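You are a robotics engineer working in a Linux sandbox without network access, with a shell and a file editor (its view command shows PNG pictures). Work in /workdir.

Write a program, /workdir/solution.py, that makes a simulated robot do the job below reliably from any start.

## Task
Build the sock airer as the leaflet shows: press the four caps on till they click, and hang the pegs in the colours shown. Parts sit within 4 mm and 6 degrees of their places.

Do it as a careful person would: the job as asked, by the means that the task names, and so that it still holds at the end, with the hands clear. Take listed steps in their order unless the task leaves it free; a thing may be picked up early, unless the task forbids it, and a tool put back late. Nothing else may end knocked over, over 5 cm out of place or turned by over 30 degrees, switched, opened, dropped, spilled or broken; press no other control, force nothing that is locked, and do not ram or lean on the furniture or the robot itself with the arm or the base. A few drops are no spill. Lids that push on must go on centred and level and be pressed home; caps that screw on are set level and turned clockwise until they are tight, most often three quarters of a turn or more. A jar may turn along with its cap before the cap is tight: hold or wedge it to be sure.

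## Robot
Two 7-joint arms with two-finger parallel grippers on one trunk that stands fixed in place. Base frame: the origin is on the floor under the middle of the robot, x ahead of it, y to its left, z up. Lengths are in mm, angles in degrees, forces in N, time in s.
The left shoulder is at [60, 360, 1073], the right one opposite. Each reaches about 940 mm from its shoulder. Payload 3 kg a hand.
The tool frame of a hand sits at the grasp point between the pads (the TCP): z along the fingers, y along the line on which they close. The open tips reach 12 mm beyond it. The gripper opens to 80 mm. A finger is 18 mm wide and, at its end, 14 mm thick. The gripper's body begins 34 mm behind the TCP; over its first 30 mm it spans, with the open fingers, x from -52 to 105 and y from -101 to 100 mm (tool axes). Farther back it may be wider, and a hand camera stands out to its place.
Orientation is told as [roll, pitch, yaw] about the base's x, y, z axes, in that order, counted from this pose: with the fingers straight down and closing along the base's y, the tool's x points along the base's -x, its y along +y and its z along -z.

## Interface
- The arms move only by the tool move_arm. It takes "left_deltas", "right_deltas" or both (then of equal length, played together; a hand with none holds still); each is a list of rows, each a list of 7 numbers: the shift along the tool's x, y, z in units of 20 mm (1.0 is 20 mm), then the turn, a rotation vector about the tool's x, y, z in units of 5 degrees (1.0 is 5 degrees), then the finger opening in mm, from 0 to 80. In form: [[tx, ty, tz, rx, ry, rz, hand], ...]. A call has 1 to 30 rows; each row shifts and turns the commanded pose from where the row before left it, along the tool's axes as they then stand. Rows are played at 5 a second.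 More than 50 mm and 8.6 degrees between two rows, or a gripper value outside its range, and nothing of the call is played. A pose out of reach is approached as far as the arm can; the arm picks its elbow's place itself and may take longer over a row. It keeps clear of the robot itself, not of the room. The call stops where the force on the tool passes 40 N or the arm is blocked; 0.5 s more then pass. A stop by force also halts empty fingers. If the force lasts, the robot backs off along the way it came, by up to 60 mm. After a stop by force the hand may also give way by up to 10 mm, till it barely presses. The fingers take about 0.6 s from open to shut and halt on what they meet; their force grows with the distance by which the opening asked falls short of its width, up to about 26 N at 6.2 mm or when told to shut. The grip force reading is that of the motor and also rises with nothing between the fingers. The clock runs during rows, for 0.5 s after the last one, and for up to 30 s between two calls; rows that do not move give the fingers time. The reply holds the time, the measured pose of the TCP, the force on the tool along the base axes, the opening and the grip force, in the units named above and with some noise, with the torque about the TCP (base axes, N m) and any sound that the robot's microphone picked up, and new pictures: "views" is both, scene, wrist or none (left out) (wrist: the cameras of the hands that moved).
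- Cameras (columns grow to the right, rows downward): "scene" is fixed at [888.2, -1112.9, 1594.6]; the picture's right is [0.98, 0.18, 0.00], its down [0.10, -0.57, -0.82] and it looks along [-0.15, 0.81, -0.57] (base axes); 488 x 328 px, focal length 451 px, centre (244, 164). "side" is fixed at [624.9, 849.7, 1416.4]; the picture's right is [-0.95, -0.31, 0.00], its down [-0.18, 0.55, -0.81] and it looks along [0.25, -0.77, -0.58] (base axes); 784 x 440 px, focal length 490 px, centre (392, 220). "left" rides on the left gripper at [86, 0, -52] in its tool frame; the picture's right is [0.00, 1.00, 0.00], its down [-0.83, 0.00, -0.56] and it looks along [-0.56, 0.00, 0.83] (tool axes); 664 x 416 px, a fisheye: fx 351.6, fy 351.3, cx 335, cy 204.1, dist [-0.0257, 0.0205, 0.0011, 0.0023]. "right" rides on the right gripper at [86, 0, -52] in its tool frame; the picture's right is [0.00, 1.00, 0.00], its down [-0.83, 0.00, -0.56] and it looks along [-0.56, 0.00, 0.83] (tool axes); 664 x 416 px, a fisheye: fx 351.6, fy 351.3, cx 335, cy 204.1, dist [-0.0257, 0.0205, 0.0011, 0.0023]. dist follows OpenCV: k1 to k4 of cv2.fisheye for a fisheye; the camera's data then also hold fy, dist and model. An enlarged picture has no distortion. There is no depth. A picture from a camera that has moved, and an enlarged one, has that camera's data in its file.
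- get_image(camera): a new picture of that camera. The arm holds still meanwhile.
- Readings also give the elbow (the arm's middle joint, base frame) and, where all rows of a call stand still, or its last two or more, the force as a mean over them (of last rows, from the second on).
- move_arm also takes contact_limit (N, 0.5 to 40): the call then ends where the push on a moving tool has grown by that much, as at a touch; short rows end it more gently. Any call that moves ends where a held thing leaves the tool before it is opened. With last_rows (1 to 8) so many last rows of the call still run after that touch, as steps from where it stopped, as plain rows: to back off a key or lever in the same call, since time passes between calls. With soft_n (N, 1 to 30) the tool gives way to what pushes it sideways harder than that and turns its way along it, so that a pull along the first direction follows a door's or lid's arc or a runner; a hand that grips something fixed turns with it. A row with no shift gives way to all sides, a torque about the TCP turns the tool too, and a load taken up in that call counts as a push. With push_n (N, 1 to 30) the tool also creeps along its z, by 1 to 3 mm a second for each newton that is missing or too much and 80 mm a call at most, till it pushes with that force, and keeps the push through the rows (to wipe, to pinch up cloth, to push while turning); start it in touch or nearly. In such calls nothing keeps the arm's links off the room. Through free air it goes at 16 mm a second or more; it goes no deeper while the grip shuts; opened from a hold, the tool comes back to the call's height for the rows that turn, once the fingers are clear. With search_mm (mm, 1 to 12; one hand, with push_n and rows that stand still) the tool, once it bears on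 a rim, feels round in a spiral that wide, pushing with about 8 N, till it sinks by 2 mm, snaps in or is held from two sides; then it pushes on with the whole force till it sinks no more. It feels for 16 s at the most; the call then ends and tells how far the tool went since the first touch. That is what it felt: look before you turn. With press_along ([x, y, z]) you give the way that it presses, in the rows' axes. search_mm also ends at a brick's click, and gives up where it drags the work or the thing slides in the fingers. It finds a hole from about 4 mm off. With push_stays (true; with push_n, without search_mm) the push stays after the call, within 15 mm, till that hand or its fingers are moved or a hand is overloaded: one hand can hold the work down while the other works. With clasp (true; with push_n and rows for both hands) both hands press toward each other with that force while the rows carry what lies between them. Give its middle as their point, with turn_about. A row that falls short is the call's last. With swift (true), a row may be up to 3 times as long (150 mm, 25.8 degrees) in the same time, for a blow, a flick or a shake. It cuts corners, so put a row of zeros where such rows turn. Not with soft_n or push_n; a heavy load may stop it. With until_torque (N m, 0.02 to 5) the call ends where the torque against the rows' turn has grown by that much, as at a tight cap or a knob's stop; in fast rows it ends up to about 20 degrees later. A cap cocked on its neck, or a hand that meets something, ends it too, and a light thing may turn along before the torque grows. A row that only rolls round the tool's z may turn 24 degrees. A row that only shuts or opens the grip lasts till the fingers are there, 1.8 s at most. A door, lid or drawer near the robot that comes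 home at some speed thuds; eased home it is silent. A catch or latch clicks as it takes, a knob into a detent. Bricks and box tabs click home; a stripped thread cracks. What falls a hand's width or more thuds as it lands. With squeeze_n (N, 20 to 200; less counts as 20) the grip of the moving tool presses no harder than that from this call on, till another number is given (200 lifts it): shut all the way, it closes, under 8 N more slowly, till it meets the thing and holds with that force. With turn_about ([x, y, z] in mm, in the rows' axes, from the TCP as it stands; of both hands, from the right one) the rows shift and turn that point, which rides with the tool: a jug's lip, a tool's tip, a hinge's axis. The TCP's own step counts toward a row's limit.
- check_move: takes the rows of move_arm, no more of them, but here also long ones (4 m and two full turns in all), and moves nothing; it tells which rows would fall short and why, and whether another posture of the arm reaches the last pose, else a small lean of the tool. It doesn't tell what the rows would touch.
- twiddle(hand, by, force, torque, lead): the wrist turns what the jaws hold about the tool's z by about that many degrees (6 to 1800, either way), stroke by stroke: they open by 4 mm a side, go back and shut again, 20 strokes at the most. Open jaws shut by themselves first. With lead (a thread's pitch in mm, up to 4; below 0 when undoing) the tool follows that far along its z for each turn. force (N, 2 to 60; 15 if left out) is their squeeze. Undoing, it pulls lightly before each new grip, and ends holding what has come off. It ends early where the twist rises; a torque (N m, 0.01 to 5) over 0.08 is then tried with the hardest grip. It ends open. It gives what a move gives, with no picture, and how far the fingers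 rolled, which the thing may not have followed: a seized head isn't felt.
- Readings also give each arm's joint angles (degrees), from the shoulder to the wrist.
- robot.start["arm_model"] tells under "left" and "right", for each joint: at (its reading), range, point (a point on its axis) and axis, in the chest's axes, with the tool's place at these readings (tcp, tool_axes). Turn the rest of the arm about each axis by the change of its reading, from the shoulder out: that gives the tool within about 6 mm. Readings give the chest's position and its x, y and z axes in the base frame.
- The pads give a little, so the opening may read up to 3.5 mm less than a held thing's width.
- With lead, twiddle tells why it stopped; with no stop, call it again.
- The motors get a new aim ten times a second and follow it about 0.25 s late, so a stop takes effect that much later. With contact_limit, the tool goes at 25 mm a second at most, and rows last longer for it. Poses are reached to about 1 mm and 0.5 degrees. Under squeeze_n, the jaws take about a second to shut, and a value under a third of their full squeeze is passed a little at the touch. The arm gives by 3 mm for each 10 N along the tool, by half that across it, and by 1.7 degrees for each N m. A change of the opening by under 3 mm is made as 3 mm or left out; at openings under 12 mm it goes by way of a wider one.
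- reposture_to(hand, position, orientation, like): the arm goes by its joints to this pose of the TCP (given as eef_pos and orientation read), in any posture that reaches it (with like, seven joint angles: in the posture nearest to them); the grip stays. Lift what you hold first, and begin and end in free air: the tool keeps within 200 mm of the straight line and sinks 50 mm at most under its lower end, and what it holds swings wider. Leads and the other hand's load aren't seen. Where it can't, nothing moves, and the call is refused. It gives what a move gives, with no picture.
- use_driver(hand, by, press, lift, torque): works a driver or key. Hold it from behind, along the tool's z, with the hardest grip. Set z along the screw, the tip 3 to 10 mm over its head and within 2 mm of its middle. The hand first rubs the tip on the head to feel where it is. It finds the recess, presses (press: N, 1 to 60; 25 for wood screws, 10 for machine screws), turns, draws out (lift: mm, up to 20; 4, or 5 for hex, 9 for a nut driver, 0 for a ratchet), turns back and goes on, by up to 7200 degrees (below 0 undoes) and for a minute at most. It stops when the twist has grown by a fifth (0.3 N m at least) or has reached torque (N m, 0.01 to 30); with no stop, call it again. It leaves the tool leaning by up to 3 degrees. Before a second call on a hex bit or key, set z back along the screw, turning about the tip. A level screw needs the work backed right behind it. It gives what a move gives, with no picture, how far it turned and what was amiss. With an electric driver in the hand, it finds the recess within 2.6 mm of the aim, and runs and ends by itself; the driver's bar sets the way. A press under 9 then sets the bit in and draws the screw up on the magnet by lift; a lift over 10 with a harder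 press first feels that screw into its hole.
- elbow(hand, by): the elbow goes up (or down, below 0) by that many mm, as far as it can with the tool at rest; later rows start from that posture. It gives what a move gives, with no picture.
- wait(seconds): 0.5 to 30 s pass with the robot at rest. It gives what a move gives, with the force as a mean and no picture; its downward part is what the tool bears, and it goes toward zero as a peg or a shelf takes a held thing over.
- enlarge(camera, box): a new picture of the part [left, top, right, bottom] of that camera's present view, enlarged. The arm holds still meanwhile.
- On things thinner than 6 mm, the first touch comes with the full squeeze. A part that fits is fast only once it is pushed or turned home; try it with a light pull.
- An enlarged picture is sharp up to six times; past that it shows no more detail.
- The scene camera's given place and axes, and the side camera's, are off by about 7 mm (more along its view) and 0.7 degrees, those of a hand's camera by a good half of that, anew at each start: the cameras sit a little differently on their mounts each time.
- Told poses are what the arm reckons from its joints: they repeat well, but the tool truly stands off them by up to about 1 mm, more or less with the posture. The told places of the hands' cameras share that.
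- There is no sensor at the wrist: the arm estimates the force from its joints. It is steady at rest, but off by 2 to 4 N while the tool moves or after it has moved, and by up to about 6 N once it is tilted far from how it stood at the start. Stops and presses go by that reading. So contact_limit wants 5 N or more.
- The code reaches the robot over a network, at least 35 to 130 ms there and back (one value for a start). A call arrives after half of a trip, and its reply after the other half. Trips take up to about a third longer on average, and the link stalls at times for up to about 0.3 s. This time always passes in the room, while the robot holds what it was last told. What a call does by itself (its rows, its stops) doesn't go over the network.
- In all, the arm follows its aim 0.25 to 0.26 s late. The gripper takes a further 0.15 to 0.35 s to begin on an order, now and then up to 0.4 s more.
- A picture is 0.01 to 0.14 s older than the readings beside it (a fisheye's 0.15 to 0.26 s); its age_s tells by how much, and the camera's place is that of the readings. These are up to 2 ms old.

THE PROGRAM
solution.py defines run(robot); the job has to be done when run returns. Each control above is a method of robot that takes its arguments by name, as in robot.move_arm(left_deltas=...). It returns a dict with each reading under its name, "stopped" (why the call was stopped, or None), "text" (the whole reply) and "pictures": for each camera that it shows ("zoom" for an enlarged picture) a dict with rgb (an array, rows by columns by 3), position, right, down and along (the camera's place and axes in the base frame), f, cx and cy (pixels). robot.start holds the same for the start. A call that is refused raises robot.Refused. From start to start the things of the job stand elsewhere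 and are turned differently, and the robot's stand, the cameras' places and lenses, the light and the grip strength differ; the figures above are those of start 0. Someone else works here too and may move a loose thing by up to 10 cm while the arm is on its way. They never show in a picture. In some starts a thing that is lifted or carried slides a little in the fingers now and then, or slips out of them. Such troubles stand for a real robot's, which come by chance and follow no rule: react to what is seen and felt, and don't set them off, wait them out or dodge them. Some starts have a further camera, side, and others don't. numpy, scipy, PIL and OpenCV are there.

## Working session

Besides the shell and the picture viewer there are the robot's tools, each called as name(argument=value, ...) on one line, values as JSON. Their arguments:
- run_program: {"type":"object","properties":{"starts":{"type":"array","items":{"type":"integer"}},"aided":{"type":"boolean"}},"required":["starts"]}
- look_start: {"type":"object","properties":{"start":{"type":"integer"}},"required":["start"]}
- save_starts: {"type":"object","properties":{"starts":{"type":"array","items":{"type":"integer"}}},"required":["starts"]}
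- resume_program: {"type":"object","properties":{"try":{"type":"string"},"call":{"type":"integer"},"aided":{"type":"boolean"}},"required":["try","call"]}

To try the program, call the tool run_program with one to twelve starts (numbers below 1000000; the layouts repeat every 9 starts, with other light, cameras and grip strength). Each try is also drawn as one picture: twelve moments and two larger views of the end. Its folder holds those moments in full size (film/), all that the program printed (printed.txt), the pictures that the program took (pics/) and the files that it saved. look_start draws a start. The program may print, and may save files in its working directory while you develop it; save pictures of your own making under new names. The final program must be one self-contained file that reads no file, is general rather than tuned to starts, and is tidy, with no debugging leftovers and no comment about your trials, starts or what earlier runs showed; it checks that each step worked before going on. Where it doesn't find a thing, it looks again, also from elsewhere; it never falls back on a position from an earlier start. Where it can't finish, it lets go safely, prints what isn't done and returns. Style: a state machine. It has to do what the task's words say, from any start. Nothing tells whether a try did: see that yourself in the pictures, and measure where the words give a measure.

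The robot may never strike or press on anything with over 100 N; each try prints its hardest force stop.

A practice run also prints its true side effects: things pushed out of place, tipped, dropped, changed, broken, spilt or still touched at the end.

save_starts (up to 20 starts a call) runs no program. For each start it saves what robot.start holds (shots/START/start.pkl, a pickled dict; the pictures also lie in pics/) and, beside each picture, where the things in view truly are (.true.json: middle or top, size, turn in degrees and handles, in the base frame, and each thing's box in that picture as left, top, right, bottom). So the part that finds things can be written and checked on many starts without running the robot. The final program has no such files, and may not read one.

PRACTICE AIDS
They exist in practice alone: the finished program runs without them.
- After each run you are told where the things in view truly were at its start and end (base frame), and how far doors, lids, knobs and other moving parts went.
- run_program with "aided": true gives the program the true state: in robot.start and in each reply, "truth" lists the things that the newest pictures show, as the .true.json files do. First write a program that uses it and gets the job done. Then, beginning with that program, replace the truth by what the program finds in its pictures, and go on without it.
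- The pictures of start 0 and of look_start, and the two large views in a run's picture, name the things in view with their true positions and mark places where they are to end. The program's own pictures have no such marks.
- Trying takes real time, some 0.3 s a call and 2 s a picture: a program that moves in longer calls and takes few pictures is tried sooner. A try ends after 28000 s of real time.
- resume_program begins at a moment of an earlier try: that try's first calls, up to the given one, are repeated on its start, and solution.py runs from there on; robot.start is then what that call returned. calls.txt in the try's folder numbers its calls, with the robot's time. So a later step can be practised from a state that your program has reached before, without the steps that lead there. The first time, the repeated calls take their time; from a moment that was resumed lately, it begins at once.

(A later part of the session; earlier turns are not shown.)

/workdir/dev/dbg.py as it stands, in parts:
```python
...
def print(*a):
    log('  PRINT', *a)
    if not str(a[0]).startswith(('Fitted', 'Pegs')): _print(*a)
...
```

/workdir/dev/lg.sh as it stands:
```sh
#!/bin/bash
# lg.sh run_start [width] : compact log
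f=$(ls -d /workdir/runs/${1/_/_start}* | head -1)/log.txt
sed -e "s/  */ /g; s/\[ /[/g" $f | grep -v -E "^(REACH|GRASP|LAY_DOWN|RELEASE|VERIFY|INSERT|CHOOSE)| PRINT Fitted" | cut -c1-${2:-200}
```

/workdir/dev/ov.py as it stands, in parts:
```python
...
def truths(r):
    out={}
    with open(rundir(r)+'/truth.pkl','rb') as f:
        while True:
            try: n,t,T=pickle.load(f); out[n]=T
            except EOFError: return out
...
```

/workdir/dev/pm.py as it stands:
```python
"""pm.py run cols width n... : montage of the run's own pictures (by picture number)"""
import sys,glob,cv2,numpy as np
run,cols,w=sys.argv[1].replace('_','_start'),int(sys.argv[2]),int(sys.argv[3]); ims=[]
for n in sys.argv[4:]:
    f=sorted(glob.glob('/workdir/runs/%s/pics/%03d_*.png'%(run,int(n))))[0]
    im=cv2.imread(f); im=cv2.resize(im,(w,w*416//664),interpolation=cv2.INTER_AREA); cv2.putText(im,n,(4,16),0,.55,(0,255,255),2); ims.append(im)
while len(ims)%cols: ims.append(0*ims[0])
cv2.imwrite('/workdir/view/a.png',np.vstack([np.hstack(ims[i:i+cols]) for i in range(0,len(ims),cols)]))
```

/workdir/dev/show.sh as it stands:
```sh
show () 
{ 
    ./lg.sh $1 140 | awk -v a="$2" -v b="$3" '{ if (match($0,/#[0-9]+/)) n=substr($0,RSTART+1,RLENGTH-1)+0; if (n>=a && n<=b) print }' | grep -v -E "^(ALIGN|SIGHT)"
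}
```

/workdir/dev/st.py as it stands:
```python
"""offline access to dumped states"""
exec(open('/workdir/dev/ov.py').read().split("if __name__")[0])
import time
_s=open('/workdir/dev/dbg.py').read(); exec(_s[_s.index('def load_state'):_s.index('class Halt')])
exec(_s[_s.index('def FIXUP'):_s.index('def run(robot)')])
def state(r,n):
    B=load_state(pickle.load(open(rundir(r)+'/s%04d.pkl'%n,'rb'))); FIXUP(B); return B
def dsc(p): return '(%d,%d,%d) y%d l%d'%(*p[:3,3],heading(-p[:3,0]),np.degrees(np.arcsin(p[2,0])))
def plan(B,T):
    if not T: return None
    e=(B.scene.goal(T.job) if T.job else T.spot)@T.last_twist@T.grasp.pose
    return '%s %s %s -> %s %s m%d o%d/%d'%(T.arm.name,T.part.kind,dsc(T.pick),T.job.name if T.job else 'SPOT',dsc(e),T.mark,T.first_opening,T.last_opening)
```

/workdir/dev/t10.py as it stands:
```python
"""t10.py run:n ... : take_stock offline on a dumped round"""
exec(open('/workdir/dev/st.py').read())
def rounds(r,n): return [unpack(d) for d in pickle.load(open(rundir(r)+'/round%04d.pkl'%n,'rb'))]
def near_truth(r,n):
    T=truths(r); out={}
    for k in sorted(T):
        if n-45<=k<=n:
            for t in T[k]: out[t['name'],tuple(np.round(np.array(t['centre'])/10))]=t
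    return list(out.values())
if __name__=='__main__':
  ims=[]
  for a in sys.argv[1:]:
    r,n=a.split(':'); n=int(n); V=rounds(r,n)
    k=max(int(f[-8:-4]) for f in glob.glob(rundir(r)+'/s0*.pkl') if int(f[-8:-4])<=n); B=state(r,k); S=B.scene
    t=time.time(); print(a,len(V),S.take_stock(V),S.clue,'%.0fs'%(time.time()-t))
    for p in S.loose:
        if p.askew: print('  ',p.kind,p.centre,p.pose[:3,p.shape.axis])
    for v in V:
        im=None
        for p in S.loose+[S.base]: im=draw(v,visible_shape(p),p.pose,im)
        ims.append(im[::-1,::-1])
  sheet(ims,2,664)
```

View /workdir/runs/037_start602/film.png

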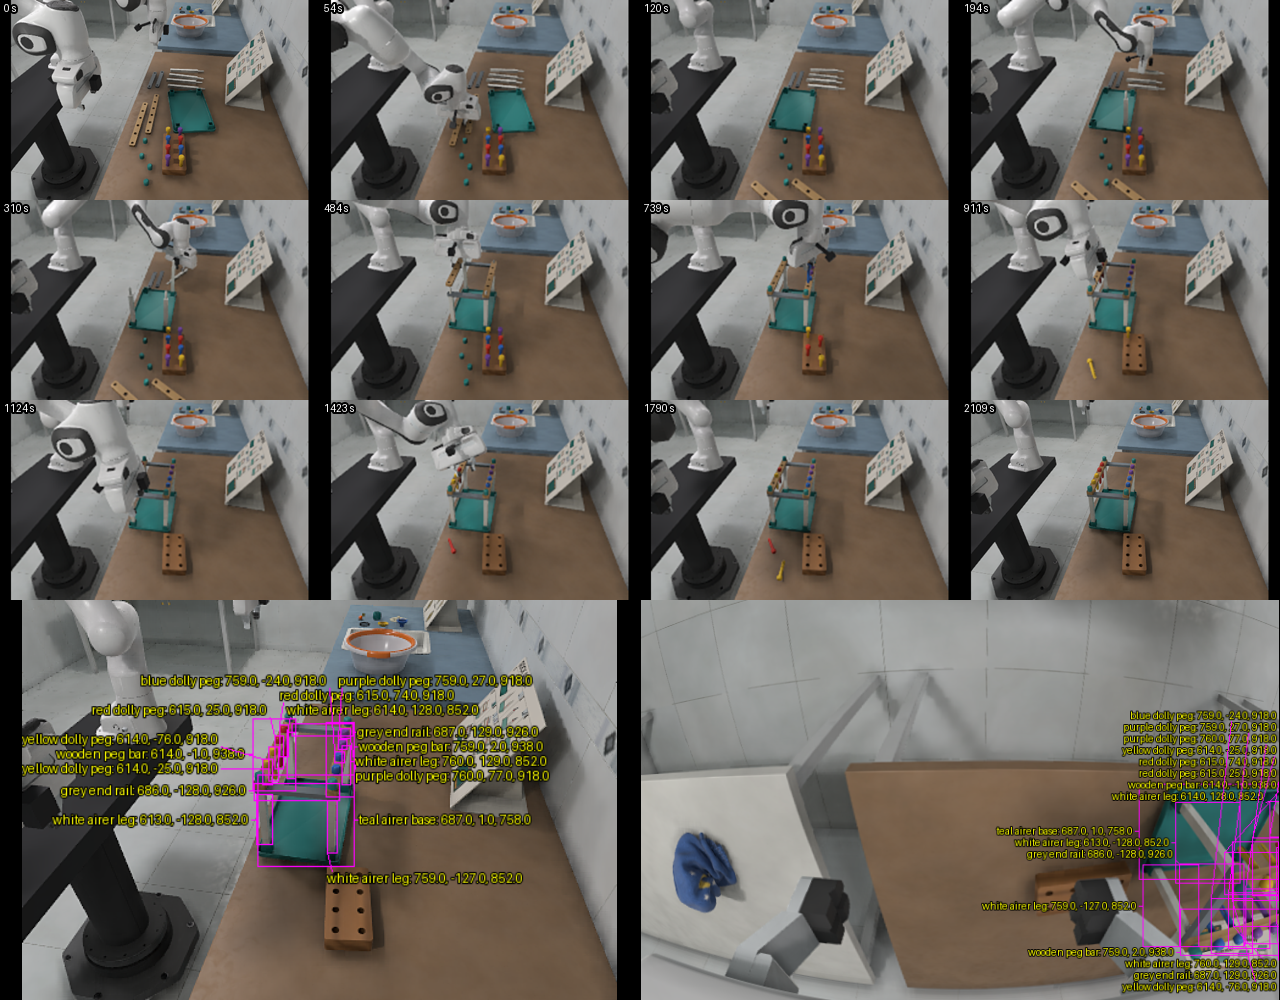

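```bash
cd /workdir/dev; source show.sh; show 037_602 596 615 | cut -c1-190; ls ../runs/037_start602/v06[01]*
```

```text
 #596 t=1022 r 10 [606.5, -71.8, 960.8] F [-0.9, -1.2, 2.5] w 18.3 
 fit #599 peg 0.97/40 e1.0 moved [-0.3 -0.1 -0.4] [0.1 0.2 0. ] err [-0.1 1.8 0.6]
LOOK_ROUND #599 t=1025
TAKE_STOCK #608 t=1044
 STOCK {} base [682.4 3.5] 0 cpu 6
INSPECT #608 t=1044
 fit #610 cap 1.00/18 e1.0 moved [2.2 -3. 1.7] [-0.1 0.1 -0. ] 
 fit #610 cap 0.95/22 e0.9 moved [1.3 -0.2 3.2] [-0. 0.1 0. ] 
 fit #610 cap 1.00/31 e1.0 moved [5.8 -2.4 -1.2] [0. -0.2 -0. ] 
 fit #612 cap 1.00/36 e1.0 moved [5.2 -3.5 0.1] [0.2 -0.7 -0. ] 
 TROUBLE the near left cap is not in its place
 PRINT Setback in INSPECT: the near left cap is not in its place
RECOVER #612 t=1055
LOOK_ROUND #612 t=1055
../runs/037_start602/v0610.pkl
../runs/037_start602/v0612.pkl
```

```bash
cd /workdir/dev; source show.sh; show 037_608 296 385 | grep -v "fit #.* bar 0\.[0-4]" | cut -c1-190 | head -60; cat ../src/d_vision.py | sed -n 95,219p
```

```text
 DROP near bar row 6 of 18 [768.3 -305.3 955.5]
 #297 t=553 r [754.1, -200.8, 1011.7] F [1.2, -1.5, 0.1] w 39.4 HEARD thud
 #298 t=554 r [753.9, -200.8, 1011.6] F [-0.6, 1.5, 0.2] w 0.0 
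 TROUBLE the bar has slipped from the right hand
 PRINT Setback in ALIGN: the bar has slipped from the right hand
RECOVER #298 t=554
LOOK_ROUND #299 t=555
TAKE_STOCK #308 t=572
 PRINT Not seen yet: wood bar
 STOCK {'peg': 8, 'cap': 4} base [691.5 -1.8] 0 cpu 10
LOOK_CLOSER #308 t=572
 !! #311 wooden peg bar is at [716.0, -302.0, 753.0] model [764.6 -2.8 938. ] 
TAKE_STOCK #315 t=596
 STOCK {'peg': 8, 'cap': 4, 'bar': 1} base [686.6 -4. ] 0 cpu 16
 FALLEN bar wood [716.1 -302.5 753.9] axis [21. -98. 0.] askew
RETRIEVE #315 t=596
 PLAN right bar (710,-278) y102 l0 -> SPOT (713,-477) y150 l0 m58 o38/38 cpu 2s
 fit #317 bar 0.99/227 e1.0 moved [-0.2 -2.1 1.3] [-0.6 3.1 -0.1] err [-0.1 -2.5 2.2]
 #322 t=626 r 8.0 [711.0, -280.6, 763.2] F [0.2, 2.2, -0.6] w 37.6 
 #326 t=630 r [712.0, -279.9, 763.7] F [-1.1, 0.3, 0.3] w 11.5 
 TROUBLE the fingers missed the bar
 PRINT Setback in GRASP: the fingers missed the bar
RECOVER #326 t=630
LOOK_ROUND #328 t=632
TAKE_STOCK #337 t=648
 STOCK {'peg': 8, 'cap': 4, 'bar': 1} base [691.7 -1.8] 0 cpu 19
 FALLEN bar wood [715.3 -302.2 753.8] axis [-21. 98. 1.] askew
LOOK_CLOSER #337 t=648
TAKE_STOCK #344 t=685
 STOCK {'peg': 8, 'cap': 4, 'bar': 1} base [688. -3.2] 0 cpu 22
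 FALLEN bar wood [715.3 -301.8 754.8] axis [21. -98. 0.] askew
RETRIEVE #344 t=685
 PLAN right bar (715,-301) y102 l10 -> SPOT (735,-490) y150 l9 m56 o38/38 cpu 2s
 fit #346 bar 0.97/231 e1.0 moved [-0. -1.4 0.1] [-0.4 1.9 -0. ] err [0.3 -1.2 1.9]
 #351 t=721 r 8.0 [716.1, -303.4, 764.4] F [0.2, -1.3, 0.7] w 38.2 
 #355 t=724 r [715.8, -303.3, 764.0] F [-0.3, 0.8, 0.1] w 11.4 
 TROUBLE the fingers missed the bar
 PRINT Setback in GRASP: the fingers missed the bar
RECOVER #355 t=724
LOOK_ROUND #357 t=727
TAKE_STOCK #366 t=743
 PRINT Not seen yet: wood bar
 STOCK {'peg': 8, 'cap': 4} base [691. -1.8] 0 cpu 12
LOOK_CLOSER #366 t=743
 !! #369 wooden peg bar is at [714.0, -302.0, 753.0] model [764.1 -2.7 938. ] 
TAKE_STOCK #373 t=769
 STOCK {'cap': 4, 'peg': 8, 'bar': 1} base [690.3 -2. ] 0 cpu 22
 FALLEN bar wood [714.2 -302.4 753.7] axis [-21. 98. 0.] askew
RETRIEVE #373 t=769
 PLAN right bar (701,-243) y-77 l20 -> SPOT (683,-460) y-30 l19 m53 o38/38 cpu 2s
 fit #375 bar 1.00/226 e1.0 moved [0.9 0.3 0.8] [0.3 -1.8 -0. ] err [1.1 -0. 1.6]
 fit #375 cap 0.87/39 e0.8 moved [-0.2 -1. 0. ] [0. -0. 0.] 
 #377 t=799 r 8.0 [701.9, -243.4, 763.8] F [-1.7, 0.0, 0.3] w 37.9 
 #381 t=802 r [702.5, -244.4, 764.3] F [0.4, 1.4, -2.4] w 11.5 
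 TROUBLE the fingers missed the bar
 PRINT Setback in GRASP: the fingers missed the bar
RECOVER #381 t=802
LOOK_ROUND #383 t=805
            continue
        pixels = view.pixels(world)
        order = cv2.convexHull(pixels.astype(np.float32), returnPoints=False)[:, 0]
        if len(order) < 3:
            continue
        loop = np.r_[order, order[:1]]
        steps = np.diff(pixels[loop], axis=0)
        lengths = np.linalg.norm(steps, axis=1) + 1e-9
        run = np.r_[0, np.cumsum(lengths)]
        at = np.arange(spacing / 2, run[-1], max(spacing, run[-1] / 250))
        index = np.searchsorted(run, at) - 1
        share = ((at - run[index]) / lengths[index])[:, None]
        points.append(solid[loop[index]] * (1 - share) + solid[loop[index + 1]] * share)
        out = unit(steps)[:, ::-1] * (1, -1)
        out *= np.sign(np.sum(out * (pixels[order] - pixels[order].mean(0)), axis=1, keepdims=True))
        normals.append(out[index])
        hulls.append((out, np.sum(out * pixels[order], axis=1)))
    points, normals = np.vstack(points), np.vstack(normals)
    beyond = view.pixels(place(pose, points)) + 1.5 * normals
    free = np.ones(len(points), bool)
    for out, limits in hulls:
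        free &= np.any(beyond @ out.T > limits, axis=1)
    return points[free], normals[free]


def edge_points(view, shape, pose, blockers):
    """The shape's visible edge points, their outward ways, and which of them are creases."""
    points, normals = outline(view, shape, pose)
    creases = shape.creases
    at = place(pose, creases[:, :3])
    facing = np.sum(unit(view.eye - at) * (creases[:, 6:] @ pose[:3, :3].T), axis=1) > 0.2
    creases, at = creases[facing], at[facing]
    tangents = np.cross(creases[:, 3:6], creases[:, 6:]) @ pose[:3, :3].T
    across = unit(view.pixels(at + 0.1 * tangents) - view.pixels(at))[:, ::-1] * (1, -1)
    outward = view.pixels(at + 0.1 * creases[:, 3:6] @ pose[:3, :3].T) - view.pixels(at)
    across *= np.sign(np.sum(across * outward, axis=1, keepdims=True))
    is_crease = np.r_[np.zeros(len(points), bool), np.ones(len(creases), bool)]
    points, normals = np.vstack([points, creases[:, :3]]), np.vstack([normals, across])
    world = place(pose, points)
    visible = view.frames(view.pixels(world), 6) & (view.depth(world) > 8)
    visible[visible] = ~blockers.hide(view.eye, world[visible], 1.0)
    return points[visible], normals[visible], is_crease[visible]


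def edge_candidates(view, pixels, normals, is_crease, colour, reach):
    """Along each normal: the places of edges, and how well each suits the part's edge."""
    steps = np.arange(-reach - 6, reach + 7)
    line = pixels[:, None] + steps[:, None] * normals[:, None]
    tangents = (normals[:, ::-1] * (1, -1))[:, None]
    profile = np.mean([view.sample(line + s * tangents) for s in (-2.4, -1.2, 0, 1.2, 2.4)], axis=0)
    smooth = cv2.GaussianBlur(profile, (7, 1), 1.0)
    slope = np.linalg.norm(np.gradient(smooth, axis=1), axis=2)
    means = tones(cv2.blur(profile, (3, 1))) - view.table_tone
    inside, outside = np.roll(means, 3, axis=1), np.roll(means, -3, axis=1)
    darker = np.clip((inside[..., 2] - outside[..., 2]) / 0.3, 0, 1)
    contrast = np.clip(np.linalg.norm(inside - outside, axis=2) / 0.25, 0, 1)
    if colour is None:
        suits = darker
    else:
        own, other = likeness(inside, colour), likeness(outside, colour)
        change = np.clip(own - other, 0, 1)
        suits = np.where(is_crease[:, None], own * np.maximum(darker, 0.6 * change),
                         np.maximum(change * contrast, 0.3 * own * contrast))
    left, right = np.roll(slope, 1, axis=1), np.roll(slope, -1, axis=1)
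    peak = (slope >= left) & (slope > right) & (np.abs(steps) <= reach) & view.frames(line, 3)
    strongest = cv2.dilate(slope, np.ones((1, 9), np.uint8))
    suits = suits * peak * (slope / (strongest + 1e-6)) ** 2 * slope / (slope + 0.02 * smooth.mean(2) + 0.3)
    return steps + 0.5 * (left - right) / np.minimum(left - 2 * slope + right, -1e-6) * peak, suits


def fit_shape(sights, colour, pose, slack, reach=5.0, frame=np.eye(3), pivot=None, blockers=()):
    """Moves a part from its guessed pose till its edges lie on those of the pictures.

    sights are pairs of a view and a shape; slack says how far the part may shift along
    and turn about the axes of frame; reach is how far an edge is sought.
    """
    pivot = place(pose, sights[0][1].centre) if pivot is None else pivot
    slack = np.asarray(slack, float)

    def moved(change):
        axes = Rotation.from_rotvec(frame @ np.radians(change[3:] * slack[3:])).as_matrix()
        return pose_of(pivot + frame @ (change[:3] * slack[:3]) - axes @ pivot, axes) @ pose

    change, result = np.zeros(6), Fit(pose)
    for span in np.geomspace(reach, 0.7, 7):
        now, rows = moved(change), []
        nudged = [moved(change + 1e-3 * e) for e in np.eye(6)]
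        for view, shape in sights:
            points, normals, is_crease = edge_points(view, shape, now, Boxes(view.hand + list(blockers)))
            if not len(points):
                continue
            pixels = view.pixels(place(now, points))
            scale = view.focus[0] / view.depth(place(now, points))
            window = np.maximum(span * scale, 2.5)
            places, suits = edge_candidates(view, pixels, normals, is_crease, colour, int(min(window.max(), 90)))
            best = np.argmax(suits * np.exp(-(places / window[:, None]) ** 2), axis=1)
            pick = np.arange(len(points)), best
            slopes = [np.sum((view.pixels(place(p, points)) - pixels) * normals, axis=1) * 1e3 for p in nudged]
            unit_error = np.maximum(0.25 * span * scale, 0.6)
            rows.append(np.c_[np.c_[np.array(slopes).T, places[pick]] / unit_error[:, None], suits[pick]])
        if sum(len(r) for r in rows) < 8:
            return Fit(pose)
        rows = np.vstack(rows)
        slopes, offsets, suits = rows[:, :6], rows[:, 6], rows[:, 7]
        step = np.zeros(6)
        for width in (4.0, 2.0, 1.5, 1.0, 1.0):
            weights = suits / (1 + ((offsets - slopes @ step) / width) ** 2) ** 2
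            step = np.linalg.solve((slopes.T * weights) @ slopes + np.eye(6), (slopes.T * weights) @ offsets - change)
        change = change + step
        hits = (np.abs(offsets - slopes @ step) < 2.2) & (suits > 0.08)
        telling = slopes ** 4 + 1e-9
        result = Fit(moved(change), hits.mean(), len(hits), hits @ telling / telling.sum(0))
    return result


def coverage(view, shape, pose, colour, blockers=()):
    """How much more of the part's colour lies just within its outline than just beyond it."""
    points, normals, is_crease = edge_points(view, shape, pose, Boxes(view.hand + list(blockers)))
    world, normals = place(pose, points[~is_crease]), normals[~is_crease]
    if len(world) < 5:
        return 0.0
    pixels, step = view.pixels(world), normals * (view.focus[0] / view.depth(world))[:, None]
    inside, outside = (likeness(tones(np.mean([view.sample(pixels + mm * step) for mm in band], axis=0))
                                - view.table_tone, colour) for band in ((-3, -4, -5), (3, 4, 5)))
    return float(np.mean(np.maximum(inside - outside, 0)))
```

```bash
cd /workdir/src; cat hi_fishing.py hh_hauling.py
```

```text
# --------------------------------------------------------------------------
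# Fishing a part out of a tight place
# --------------------------------------------------------------------------

PALM = pose_of(-70 * UP)
JAW_OPENINGS = (44, 80)
DRAG_GAP = 3.0       # between the finger tips and a part that they are about to press on


@dataclass
class Touches:
    """Tool poses from which the fingers would shift a part, and its poses once they have."""
    opening: float
    tools: np.ndarray
    strokes: np.ndarray      # how the hand moves meanwhile
    outcomes: np.ndarray
    costs: np.ndarray
    presses: bool = False    # the finger tips come down on the part before the stroke

    def only(self, which):
        return replace(self, tools=self.tools[which], strokes=self.strokes[which], outcomes=self.outcomes[which],
                       costs=self.costs[which])

    @property
    def worth(self):
        return np.exp(-self.costs).sum()


@dataclass
class Catch:
    """An arm, one touch on a part, and the way from it out to free air."""
    arm: Arm
    part: Part
    touch: Touches
    way_out: list

    def room_from(self, other):
        return hand_room(np.array(self.way_out), self.touch.opening, Boxes(other.boxes)).min()


def poses_of(positions, axes=np.eye(3)):
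    poses = np.tile(np.eye(4), (len(positions), 1, 1))
    poses[:, :3, :3], poses[:, :3, 3] = axes, positions
    return poses


def swivels(points, angles, shifts):
    """The motions that turn things about these points, and then shift them."""
    turns = Rotation.from_rotvec(np.outer(angles, UP), degrees=True).as_matrix()
    return poses_of(points + shifts, turns) @ poses_of(-points)


def fingers_at(part, pose, spots, yaws, chance):
    """Tool poses at spots on a part's axis, at any lean, with the tips below the axis; the lower, the surer."""
    deepest = place(LAID_DOWN[part.kind][0], spots)[:, 2] + 1
    leans, sinks = chance.uniform(-28, 58, len(spots)), chance.uniform(TIP_GAP + 2, deepest)
    axes = Rotation.from_euler("ZY", np.c_[yaws, leans], degrees=True).as_matrix() @ FINGERS_DOWN
    offsets = np.outer(tip_reach(leans) - sinks, UP) - axes[:, :, 2] * (6, 6, 0)
    return poses_of(place(pose, spots) + offsets, axes), 0.3 * np.clip(7 - sinks, 0, None)


def random_pinches(part, opening, chance, count):
    """The jaws may shut askew and off centre: they gather the part up as they shut."""
    skews, asides = chance.uniform(-1, 1, (2, count)) * [[55], [opening / 2 - 12]]
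    if part.kind == "cap":
        pose, spots = pose_of(part.centre - CAP_HEIGHT / 2 * UP), np.tile(part.shape.centre, (count, 1))
        in_line, skews = chance.uniform(0, 360, count), 0 * skews
    else:
        pose, spots = part.pose @ twists(part.kind, part.pose)[0], chance.choice(part.shape.core[2:-1], count)
        in_line = heading(pose[:3, part.shape.axis]) + chance.choice((0, 180), count)
    tools, costs = fingers_at(part, pose, spots, in_line, chance)
    jaws = swivels(tools[:, :3, 3], skews, 0)[:, :3, :3] @ tools[:, :3, 1:2]
    motions = swivels(place(pose, spots), skews, asides[:, None] * jaws[..., 0])
    costs += np.abs(skews) / 25 + np.abs(asides) / 12
    return Touches(opening, motions @ tools, np.zeros((count, 3)), motions @ pose, costs)


def random_nudges(part, chance, count):
    """The shut fingers push the part at its side or at an end, and it swings as it slides."""
    shape, is_cap = part.shape, part.kind == "cap"
    at_end, from_last = chance.random((2, count)) < [[0.3 * (not is_cap)], [0.5]]
    slants = chance.uniform(-1, 1, count) * np.where(at_end, 8, 90 if is_cap else 45)
    headings = heading(part.pose[:3, shape.axis]) + 180 * from_last + 90 * ~at_end + slants
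    ways = np.c_[np.cos(np.radians(headings)), np.sin(np.radians(headings)), np.zeros(count)]
    spots = shape.core[np.where(at_end, -1 * from_last, chance.integers(0, len(shape.core), count))]
    spots = np.tile(shape.centre, (count, 1)) if is_cap else spots
    yaws = headings + 90 * chance.integers(0, 4, count) + chance.uniform(-1, 1, count) * np.where(at_end, 12, 45)
    tools, costs = fingers_at(part, part.pose, spots, yaws, chance)
    lengths, run_ups, asides = chance.uniform((15, 0, -10), (70, 14, 10), (count, 3)).T
    lengths *= 1 + at_end
    tools = shifted(tools, (asides * at_end)[:, None] * np.cross(ways, UP) - (18 + run_ups[:, None]) * ways)
    points, outcomes = place(part.pose, spots), np.tile(part.pose, (count, 1, 1))
    for step in [lengths[:, None] * ways / 6] * 6:
        levers = points - spread(outcomes, shape.centre[None])[:, 0]
        swings = np.cross(levers, step)[:, 2] / (np.sum(levers ** 2, axis=1) + (0.4 * shape.length) ** 2)
        points, outcomes = points + step, swivels(points, np.degrees(swings) * ~at_end, step) @ outcomes
    return Touches(0, tools, (lengths + run_ups)[:, None] * ways, outcomes, costs + lengths / 100)


def random_drags(part, chance, count):
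    """The shut fingers press on a flat part and draw it lengthwise, which needs no room beside it."""
    lengthwise = part.pose[:3, part.shape.axis]
    tops = chance.choice(part.core[1:15], count) + (part.centre[2] - TABLE + DRAG_GAP) * UP
    yaws, leans, asides, lengths = chance.uniform((0, -28, -9, -140), (360, 58, 9, 140), (count, 4)).T
    axes = Rotation.from_euler("ZY", np.c_[yaws, leans], degrees=True).as_matrix() @ FINGERS_DOWN
    edges = TIP * axes[:, :, 2] - FINGER_HALF * axes[:, :, 0] * np.sign(axes[:, 2:, 0])
    tools = poses_of(tops - edges + np.outer(asides, np.cross(lengthwise, UP)), axes)
    strokes = np.outer(lengths, lengthwise)
    costs = 1.5 + np.abs(asides) / 6 + np.abs(lengths) / 200
    return Touches(0, tools, strokes, poses_of(strokes) @ part.pose, costs, presses=True)


class Angler:
    """Finds pinches on a part, and ways to them, among all that stands there but the ignored parts."""

    def __init__(self, scene, part, ignored=()):
        self.scene, self.part, self.ignored = scene, part, ignored
        others = scene.boxes(part, *ignored)
        self.others, self.obstacles = Boxes(others), Boxes(others + part.boxes)
        # The part touches what it lies on, so its bulk is taken a little less than it is.
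        self.bulk = np.vstack([balls(points, min(ball_room(place(part.pose, points), 0, self.others), radius) - 2)
                               for points, radius in ((part.shape.skin, 0), (part.shape.core, 5.5))])
        self.chance = np.random.default_rng()

    def touches(self, count):
        """The sets of touches for which there is room."""
        for opening in JAW_OPENINGS:
            pinches = random_pinches(self.part, opening, self.chance, count)
            pinches = pinches.only(self.has_room(pinches.outcomes))
            for jaws in map(finger_balls, np.linspace(opening, 10, 4)):
                pinches = pinches.only(ball_room(spread(pinches.tools, jaws[:, :3]), jaws[:, 3], self.others) > 0.5)
            yield pinches.only(hand_room(pinches.tools, opening, self.obstacles) > 0.8)

    def has_room(self, poses):
        return ball_room(spread(poses, self.bulk[:, :3]), self.bulk[:, 3], self.others) > 0.8

    def room(self, tools, touches):
        """The clearance of the hand at these poses, with the part that each touch has put in it."""
        held = spread(tools @ inverse(touches.tools) @ touches.outcomes, self.bulk[:, :3])
        return np.minimum(hand_room(tools, touches.opening, self.obstacles), ball_room(held, self.bulk[:, 3], self.others))

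    def reaches(self, arm, tools, guess=None):
        """Which of these poses the arm can take, and its postures there."""
        if not len(tools):
            return np.zeros(0, bool), np.zeros((0, 7))
        postures, margins = arm.kinematics.solve(tools, guess, 16 if guess is None else 4)
        return (margins > 0) & (arm_room(arm, postures, self.obstacles) > 0), postures

    def prospects(self, arms, count=4000):
        """Each arm with the touches that it can reach; the best first."""
        found = []
        for touches in self.touches(count):
            touches = touches.only(slice(count // 12))
            for arm in arms:
                reached, postures = self.reaches(arm, touches.tools)
                if touches.strokes.any():
                    reached &= self.reaches(arm, shifted(touches.tools, touches.strokes), postures)[0]
                if reached.any():
                    found.append((arm, touches.only(reached)))
        return sorted(found, key=lambda item: -item[1].worth)

    def promising(self, arms):
        return self.prospects(arms)

    def catch(self, arms):
        for arm, touches in self.promising(arms):
            root, way = self.wriggle(arm, touches)
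            if way:
                touch = touches.only([root])
                return Catch(arm, self.part, touch, [shifted(way[0], touch.strokes[0])] + self.smoothed(way, touch))
        return None

    def wriggle(self, arm, touches, rounds=90, brood=300):
        """Grows a tree of small steps from the touches till one gets to where the hand can rise freely."""
        chance, poses = self.chance, touches.tools
        roots, parents = np.arange(len(poses)), np.full(len(poses), -1)
        rooms, postures = self.room(poses, touches), self.reaches(arm, poses)[1]
        for _ in range(rounds):
            palms = (poses @ PALM)[:, :3, 3]
            _, cells, crowds = np.unique(np.c_[palms // 15, poses[:, :2, 1] // 0.12], axis=0,
                                         return_inverse=True, return_counts=True)
            outward = np.linalg.norm((palms - self.scene.base.centre)[:, :2], axis=1)
            odds = np.exp(outward / 25 + np.minimum(rooms, 8) / 4 - touches.costs[roots]) / crowds[cells.ravel()] ** 2
            picked = chance.choice(len(poses), brood, p=odds / odds.sum())
            turns = Rotation.from_rotvec(chance.uniform(-2.5, 2.5, (brood, 3)), degrees=True).as_matrix()
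            steps = poses_of(chance.uniform(-8, 8, (brood, 3)) * chance.choice((0.4, 1), (brood, 1)), turns)
            new = poses[picked] @ PALM @ steps @ inverse(PALM)
            new_rooms = self.room(new, touches.only(roots[picked]))
            keep = np.flatnonzero(new_rooms > np.minimum(rooms[picked], 3))
            reached, new_postures = self.reaches(arm, new[keep], postures[picked[keep]])
            keep = keep[reached]
            free = len(poses) + np.flatnonzero(new_rooms[keep] > 15)
            poses, postures = np.vstack([poses, new[keep]]), np.vstack([postures, new_postures[reached]])
            rooms = np.r_[rooms, new_rooms[keep]]
            roots, parents = np.r_[roots, roots[picked[keep]]], np.r_[parents, picked[keep]]
            for rise in range(20, 260, 20):
                free = free[self.room(raised(poses[free], rise), touches.only(roots[free])) > 15]
            if len(free):
                chain = [min(free, key=lambda k: touches.costs[roots[k]])]
                while parents[chain[0]] >= 0:
                    chain.insert(0, parents[chain[0]])
                return chain[0], list(poses[chain])
        return None, None

    def smoothed(self, way, touch):
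        for _, k in itertools.product(range(8), range(1, len(way) - 1)):
            middle = between(way[k - 1], way[k + 1], 0.5)
            before, after = self.room(np.array([way[k], middle]), touch)
            way[k] = middle if after >= min(before, 6) else way[k]
        return way


class Nudger(Angler):
    """Finds nudges that bring a part to where it can be pinched."""

    def touches(self, count):
        is_flat = self.part.kind in ("leg", "rail", "bar") and not self.part.askew
        for sample in (random_nudges, random_drags)[:1 + is_flat]:
            nudges = sample(self.part, self.chance, 3 * count)
            nudges = nudges.only(self.has_room(nudges.outcomes))
            nudges = nudges.only(self.scene.ground[cells_of(spread(nudges.outcomes, self.part.shape.core))].min(1) > 5)
            nudges = nudges.only(self.room(nudges.tools, nudges) > 1.5)
            for share in np.linspace(1, 0, 10, endpoint=False):
                tools = raised(shifted(nudges.tools, share * nudges.strokes), -(DRAG_GAP + 1) * nudges.presses)
                nudges = nudges.only(hand_room(tools, 0, self.others) > 1)
            yield nudges

    def room(self, tools, touches):
        return hand_room(tools, 0, self.obstacles)

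    def promising(self, arms):
        """Of each arm's best nudges, those after which a hand can reach a pinch."""
        found = []
        for arm, nudges in self.prospects(arms):
            nudges = nudges.only(np.argsort(nudges.costs - np.linalg.norm(nudges.strokes, axis=1) / 50)[:30])
            anglers = (Angler(self.scene, replace(self.part, pose=pose), [self.part, *self.ignored])
                       for pose in nudges.outcomes)
            worths = np.array([sum(touches.worth for _, touches in angler.prospects(arms, 800)) for angler in anglers])
            if worths.any():
                costs = nudges.costs - np.log(np.clip(worths, 1e-3, 4))
                found.append((arm, replace(nudges, costs=costs).only((worths > 0) & (costs < costs.min() + 1.5))))
        return sorted(found, key=lambda item: item[1].costs.min())


def way_to_free(part, hauler, tactic):
    """The airer's way to the place where this tactic works best on the part, or None."""
    scene, arms, choices = hauler.scene, hauler.arms, []
    ignored = scene.pegs_round(part)
    for cost, way in hauler.ways_aside():
        with scene.airer_at(way[-1]):
            prospects = tactic(scene, part, ignored).prospects(arms, 2000)
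        if prospects:
            choices.append((cost - min(np.log(prospects[0][1].worth), 3), way))
    ways = (way for _, way in sorted(choices, key=lambda choice: choice[0]) if hauler.can_go_and_return(way))
    for way in itertools.islice(ways, 5):
        with scene.airer_at(way[-1]):
            if tactic(scene, part, ignored).catch(arms):
                return way
    return None


# --------------------------------------------------------------------------
# Sliding the base along the table
# --------------------------------------------------------------------------

HOOK_GAP = 8.0           # between the fingers and the rim that they are to draw
SPANNER_BITE = 61.0      # how far the open fingers turn astride a bar before they bear on it
SWING_RADIUS = 80.0      # the airer is turned on a curve, which keeps its corners on the table


@dataclass
class Haul:
    """A way to slide the base: the tool in its frame, before and while it bears on it."""
    clear: np.ndarray
    bearing: np.ndarray
    opening: float = 80.0
    shuts: bool = False
    arm: Arm = None
    site: np.ndarray = None


def rim_hauls(way):
    """The open fingers draw the base by the inside of a rim."""
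    side = 90 * round(heading(way) / 90)
    reach = np.abs(direction(side)[:2]) @ TRAY_HALF - 3 - HOOK_GAP - FINGER_HALF
    tools = [flat_pose(0, 0, 0, side) @ pose_of((reach, 0, TRAY_FLOOR + tip_reach(lean) + 0.5), axes)
             for lean in (0, 10, 20, 30) for axes in (hand_axes(0, lean), hand_axes(180, -lean))]
    return [Haul(tool, shifted(tool, (HOOK_GAP + 2) * direction(side))) for tool in tools]


def rail_hauls(way):
    """The hand pushes the airer sideways by the rear rail, which it holds down so that nothing tips."""
    rail = (0, -np.sign(way[1]) * SOCKET_Y, TRAY_FLOOR + LEG_SHOULDER + SLAT / 2 + 9)
    tools = [pose_of(rail, hand_axes(yaw, lean)) for yaw in (0, 180) for lean in (0, 12, -12)]
    return [Haul(tool, tool, 44.0, shuts=True) for tool in tools]


def spanner_hauls(angle):
    """The open fingers turn the airer by a bar, as a spanner would."""
    bite, height = np.sign(angle) * SPANNER_BITE, TRAY_FLOOR + LEG_SHOULDER + 1.5 * SLAT + 3
    return [Haul(*(pose_of((x, 0, height), hand_axes(yaw + share * bite)) for share in (0.65, 1)))
            for x in ROWS.values() for yaw in (90, -90)]


def slid(start, end, share):
    """A pose on the arc from one place of the base to another."""
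    change = inverse(start) @ end
    angle = heading(change[:3, 0])
    chord = change[:3, 3] * share * np.sinc(share * angle / 360) / np.sinc(angle / 360)
    return start @ pose_of(turn(UP, (share - 1) * angle / 2) @ chord, turn(UP, share * angle))


def swung(pose, angle, side):
    pivot = pose_of(side * SWING_RADIUS * Y)
    return pose @ pivot @ flat_pose(0, 0, 0, angle) @ inverse(pivot)


class Hauler:
    """Plans the base's ways; a way is a list of the places where it stops."""

    def __init__(self, scene, arms):
        self.scene, self.arms = scene, arms

    def way_home(self):
        """To the site; an airer is swung square first, and then shifted sideways."""
        base = self.scene.base.pose
        yaw = heading(base[:3, 0])
        if not self.scene.fitted:
            return [SITE] if np.abs(base - SITE)[:2, 3].max() > 14 or abs(yaw) > 6 else []
        way = [swung(base, -yaw, np.sign(yaw))] if abs(yaw) > 8 else []
        return way + [SITE] * int(abs([base, *way][-1][1, 3] - SITE[1, 3]) > 25)

    def ways_aside(self):
        """The clear ways to other places for the airer, each with what it costs."""
        base = self.scene.base.pose
        if abs(heading(base[:3, 0])) > 8:
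            return []
        shifts = [[shifted(SITE, y * Y)] for y in range(-350, 351, 70) if abs(SITE[1, 3] + y - base[1, 3]) > 45]
        swings = [way + [swung([base, *way][-1], 90 * side, side)] for way in [[]] + shifts for side in (1, -1)]
        return [(len(way) + np.dot(apart(way[-1], SITE), (1 / 300, 1 / 45)) + len(self.parts_in(way, 0)), way)
                for way in shifts + swings if self.is_clear(way)]

    def sweep(self, way, margin=12):
        stops = [self.scene.base.pose, *way]
        return [(raised(slid(start, end, share), 20), np.r_[TRAY_HALF + margin, 20])
                for start, end in zip(stops, way) for share in np.linspace(0, 1, 7)]

    def parts_in(self, way, margin=12):
        """The loose parts that the base would run into, the long bars last."""
        sweep = Boxes(self.sweep(way, margin))
        parts = [part for part in self.scene.loose if sweep.distance(part.skin).min() < 0 and not self.scene.rides(part)]
        return sorted(parts, key=lambda part: part.kind == "bar")

    def is_clear(self, way):
        hx, hy = TRAY_HALF
        rims = spread(np.array([pose for pose, _ in self.sweep(way)]), along_loop(rounded(hx, hy, 11, 0), 20)[0])
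        return Boxes(self.scene.block).distance(rims).min() > 12 and self.scene.ground[cells_of(rims)].min() > 0

    def can_go_and_return(self, way):
        stops = [self.scene.base.pose, *way]
        for start, end in [*zip(stops, way), *zip(way, stops)]:
            with self.scene.airer_at(start):
                if not self.haul(end):
                    return False
        return True

    def haul(self, site):
        """The best way to take hold for the slide to the site, or None."""
        scene, base = self.scene, self.scene.base.pose
        change = inverse(base) @ site
        way, angle = change[:3, 3], heading(change[:3, 0])
        if not all(job.done for job in scene.jobs if job.kind == "bar"):
            hauls = rim_hauls(way) if abs(angle) < 45 or not scene.fitted else []
        elif abs(angle) > 8:
            hauls = spanner_hauls(angle)
        else:
            hauls, site = rail_hauls(way), pose_of(site[:3, 3], base[:3, :3])
        choices = []
        for arm, haul in itertools.product(self.arms, hauls):
            first, postures = rate(arm, [base @ haul.clear], haul.opening, Boxes(scene.boxes()), 60)
            last, _ = rate(arm, [site @ haul.clear], haul.opening, Boxes(scene.boxes(*scene.airer)), 60)
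            mark = first[0] + last[0] - seconds_between(postures[0], arm.joints)
            for share in np.linspace(0, 1, 5):
                if mark > UNFIT / 2:
                    postures, margins = arm.kinematics.solve([slid(base, site, share) @ haul.bearing], postures, 12)
                    mark += UNFIT * (margins[0] < 0)
            choices.append((mark, replace(haul, arm=arm, site=site)))
        mark, haul = max(choices, key=lambda choice: choice[0], default=(UNFIT, None))
        return haul if mark > UNFIT / 2 else None
```

```bash
cd /workdir/dev; source show.sh; show 037_600 330 432 | grep -v "fit #.* bar 0\.[0-4]" | cut -c1-170 | head -60; cat /tmp/sb_old.txt | wc -l; (export OMP_NUM_THREADS=1; SRC=/workdir/src_ctx14a nohup python3 sb.py $(cat cases.txt) > /tmp/sb_new.txt 2>&1 &)
```

```text
 #331 t=600 r [769.6, -525.3, 753.5] F [-1.6, -1.2, -1.3] w 25.4 
 DROP near bar row 5 of 20 [773. -406. 899.8]
 #334 t=605 r [760.4, -304.3, 958.7] F [0.0, -0.8, -1.1] w 0.0 
 TROUBLE the bar has slipped from the right hand
 PRINT Setback in ALIGN: the bar has slipped from the right hand
RECOVER #334 t=605
LOOK_ROUND #335 t=606
TAKE_STOCK #344 t=622
 STOCK {'peg': 8, 'cap': 4, 'bar': 1} base [686.8 5.4] 0 cpu 23
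 FALLEN bar wood [753.3 -419.5 781.9] axis [84. 50. 20.] askew
LOOK_CLOSER #344 t=622
TAKE_STOCK #351 t=660
 STOCK {'cap': 4, 'peg': 8, 'bar': 1} base [686.8 5.4] 0 cpu 37
 FALLEN bar wood [752.7 -419. 782.5] axis [-84. -49. -20.] askew
RETRIEVE #351 t=660
 WAY right 8 [655.1 -473.2 769.1] stroke [0. 0. 0.] out [648. -482.3 794.3] cost 1.2 outcome [766. -455.1 782.5] [-97. -16. -20.] cpu 4
 PLAN right bar (655,-473) y9 l-18 -> SPOT (637,-433) y-29 l-6 m30 o44/38 cpu 4s
FISH #351 t=660
 #353 t=696 r 10 [655.0, -473.6, 769.1] F [1.9, -0.2, -1.7] w 43.9 
 #354 t=698 r [654.9, -474.1, 768.9] F [-1.2, 0.0, -1.6] w 11.8 
 #355 t=699 r 10 [648.1, -481.0, 794.5] F [0.3, 2.1, -1.4] w 11.8 
 #357 t=704 r 8.0 [636.7, -434.5, 765.6] F [0.7, -0.5, 0.2] w 11.8 STOP 
LOOK_ROUND #359 t=707
TAKE_STOCK #368 t=721
 STOCK {'peg': 8, 'cap': 4, 'bar': 1} base [686.5 5.6] 0 cpu 26
 PLAN right bar (735,-490) y150 l19 -> near bar (613,5) y90 l19 m56 o38/38 cpu 0s
 !! #371 wooden peg bar is at [735.0, -490.0, 784.0] model [735. -490. 746.] 
 !! #371 yellow dolly peg is at [805.0, -543.0, 790.0] model [806.4 -549.5 786. ] 
 fit #371 rail 0.95/198 e1.0 moved [0.3 -0.7 -0. ] [0. 0. -0.1] err [0.3 0.2 -0. ]
 fit #373 rail 0.98/243 e1.0 moved [-0.2 -1.2 -0. ] [-0. 0. -0.1] err [-0.1 0.3 -0. ]
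 TROUBLE the bar is not where it was
 PRINT Setback in REACH: the bar is not where it was
RECOVER #375 t=766
LOOK_ROUND #375 t=766
TAKE_STOCK #384 t=784
 PRINT Not seen yet: wood bar
 STOCK {'peg': 8, 'cap': 4} base [686.8 5.7] 0 cpu 22
LOOK_CLOSER #384 t=784
TAKE_STOCK #391 t=820
 STOCK {'cap': 4, 'peg': 8, 'bar': 1} base [686.8 5.7] 0 cpu 25
 FALLEN bar wood [734.9 -490.1 784. ] axis [85. -47. 22.] askew
RETRIEVE #391 t=820
 PLAN right bar (733,-489) y-29 l-12 -> SPOT (769,-350) y59 l0 m61 o38/38 cpu 1s
 fit #393 bar 0.95/218 e1.0 moved [-1. -0.3 0.1] [-1.8 0.9 -0.5] err [-1.1 -0.4 0. ]
 #398 t=856 r 8.0 [732.6, -489.1, 791.6] F [0.5, 0.4, -1.5] w 38.2 
 #399 t=857 r [732.6, -489.0, 791.6] F [0.4, 0.6, -1.3] w 11.5 
 TROUBLE the fingers missed the bar
 PRINT Setback in GRASP: the fingers missed the bar
RECOVER #399 t=857
LOOK_ROUND #401 t=860
TAKE_STOCK #410 t=875
 PRINT Not seen yet: wood bar
 STOCK {'peg': 8, 'cap': 4} base [687.1 5.3] 0 cpu 25
LOOK_CLOSER #410 t=875
TAKE_STOCK #417 t=914
 STOCK {'peg': 8, 'cap': 4, 'bar': 1} base [686.8 5.4] 0 cpu 33
 FALLEN bar wood [734.2 -490.6 784.4] axis [-86. 46. -22.] askew
RETRIEVE #417 t=914
 PLAN right bar (711,-478) y151 l12 -> SPOT (782,-328) y59 l0 m57 o38/38 cpu 2s
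 fit #420 bar 1.00/226 e1.0 moved [2.3 -1.3 1. ] [0.7 -0.2 0.1] err [2.5 -0.9 1.4]
69
```

```bash
cd /workdir/dev; export OMP_NUM_THREADS=1; cat > /tmp/t.py <<'EOF'
from st import *
T=truths('037_600')
for n in sorted(T):
    if 325<n<375:
        print(n,[(t['name'][:6],t['centre']) for t in T[n] if 'bar' in t['name'] and t['centre'][2]<900 or 'red' in t['name']])
EOF
PYTHONPATH=. python3 /tmp/t.py; ls ../runs/037_start600/pics | grep png | sed -n '60,90p' | tr '\n' ' '
```

```text
332_right.png 334_right.png 336_right.png 348_right.png 356_right.png 358_right.png 360_right.png 362_right.png 378_right.png 380_right.png 383_left.png 385_left.png 389_right.png 391_right.png 393_right.png 404_right.png 406_right.png 409_left.png 411_left.png 415_right.png 417_right.png 419_right.png 421_right.png 423_right.png 426_left.png 428_left.png 432_right.png 434_right.png 436_right.png 438_right.png 449_right.png Traceback (most recent call last):
  File "/tmp/t.py", line 1, in <module>
    from st import *
  File "/workdir/dev/st.py", line 2, in <module>
    exec(open('/workdir/dev/ov.py').read().split("if __name__")[0])
    ~~~~^^^^^^^^^^^^^^^^^^^^^^^^^^^^^^^^^^^^^^^^^^^^^^^^^^^^^^^^^^^
  File "<string>", line 2, in <module>
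  File "<string>", line 2, in <module>
  File "<string>", line 12, in <module>
ModuleNotFoundError: No module named 'cv2'
```

```bash
cd /workdir/dev; export OMP_NUM_THREADS=1; PYTHONPATH=.:$PYTHONPATH python3 /tmp/t.py; python3 pm.py 037_600 3 500 358 360 362 378 383 393
```

```text
337 [('wooden', [753.0, -419.0, 783.0]), ('red do', [850.0, -312.0, 786.0]), ('red do', [789.0, -338.0, 786.0])]
339 [('wooden', [753.0, -419.0, 783.0]), ('red do', [850.0, -312.0, 786.0]), ('red do', [789.0, -338.0, 786.0])]
342 [('wooden', [753.0, -419.0, 783.0]), ('red do', [850.0, -312.0, 786.0]), ('red do', [789.0, -338.0, 786.0])]
344 [('wooden', [753.0, -419.0, 783.0]), ('red do', [850.0, -312.0, 786.0]), ('red do', [789.0, -338.0, 786.0])]
347 [('wooden', [753.0, -419.0, 783.0]), ('red do', [850.0, -312.0, 786.0]), ('red do', [789.0, -338.0, 786.0])]
349 [('wooden', [753.0, -419.0, 783.0]), ('red do', [850.0, -312.0, 786.0]), ('red do', [789.0, -338.0, 786.0])]
351 [('wooden', [753.0, -419.0, 783.0]), ('red do', [850.0, -312.0, 786.0]), ('red do', [789.0, -338.0, 786.0])]
361 [('wooden', [735.0, -490.0, 784.0]), ('red do', [879.0, -487.0, 786.0]), ('red do', [815.0, -474.0, 786.0])]
363 [('wooden', [735.0, -490.0, 784.0]), ('red do', [879.0, -487.0, 786.0]), ('red do', [815.0, -474.0, 786.0])]
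366 [('wooden', [735.0, -490.0, 784.0]), ('red do', [879.0, -487.0, 786.0]), ('red do', [815.0, -474.0, 786.0])]
368 [('wooden', [735.0, -490.0, 784.0]), ('red do', [879.0, -487.0, 786.0]), ('red do', [815.0, -474.0, 786.0])]
371 [('wooden', [735.0, -490.0, 784.0]), ('red do', [879.0, -487.0, 786.0]), ('red do', [815.0, -474.0, 786.0])]
373 [('wooden', [735.0, -490.0, 784.0]), ('red do', [879.0, -487.0, 786.0]), ('red do', [815.0, -474.0, 786.0])]
```

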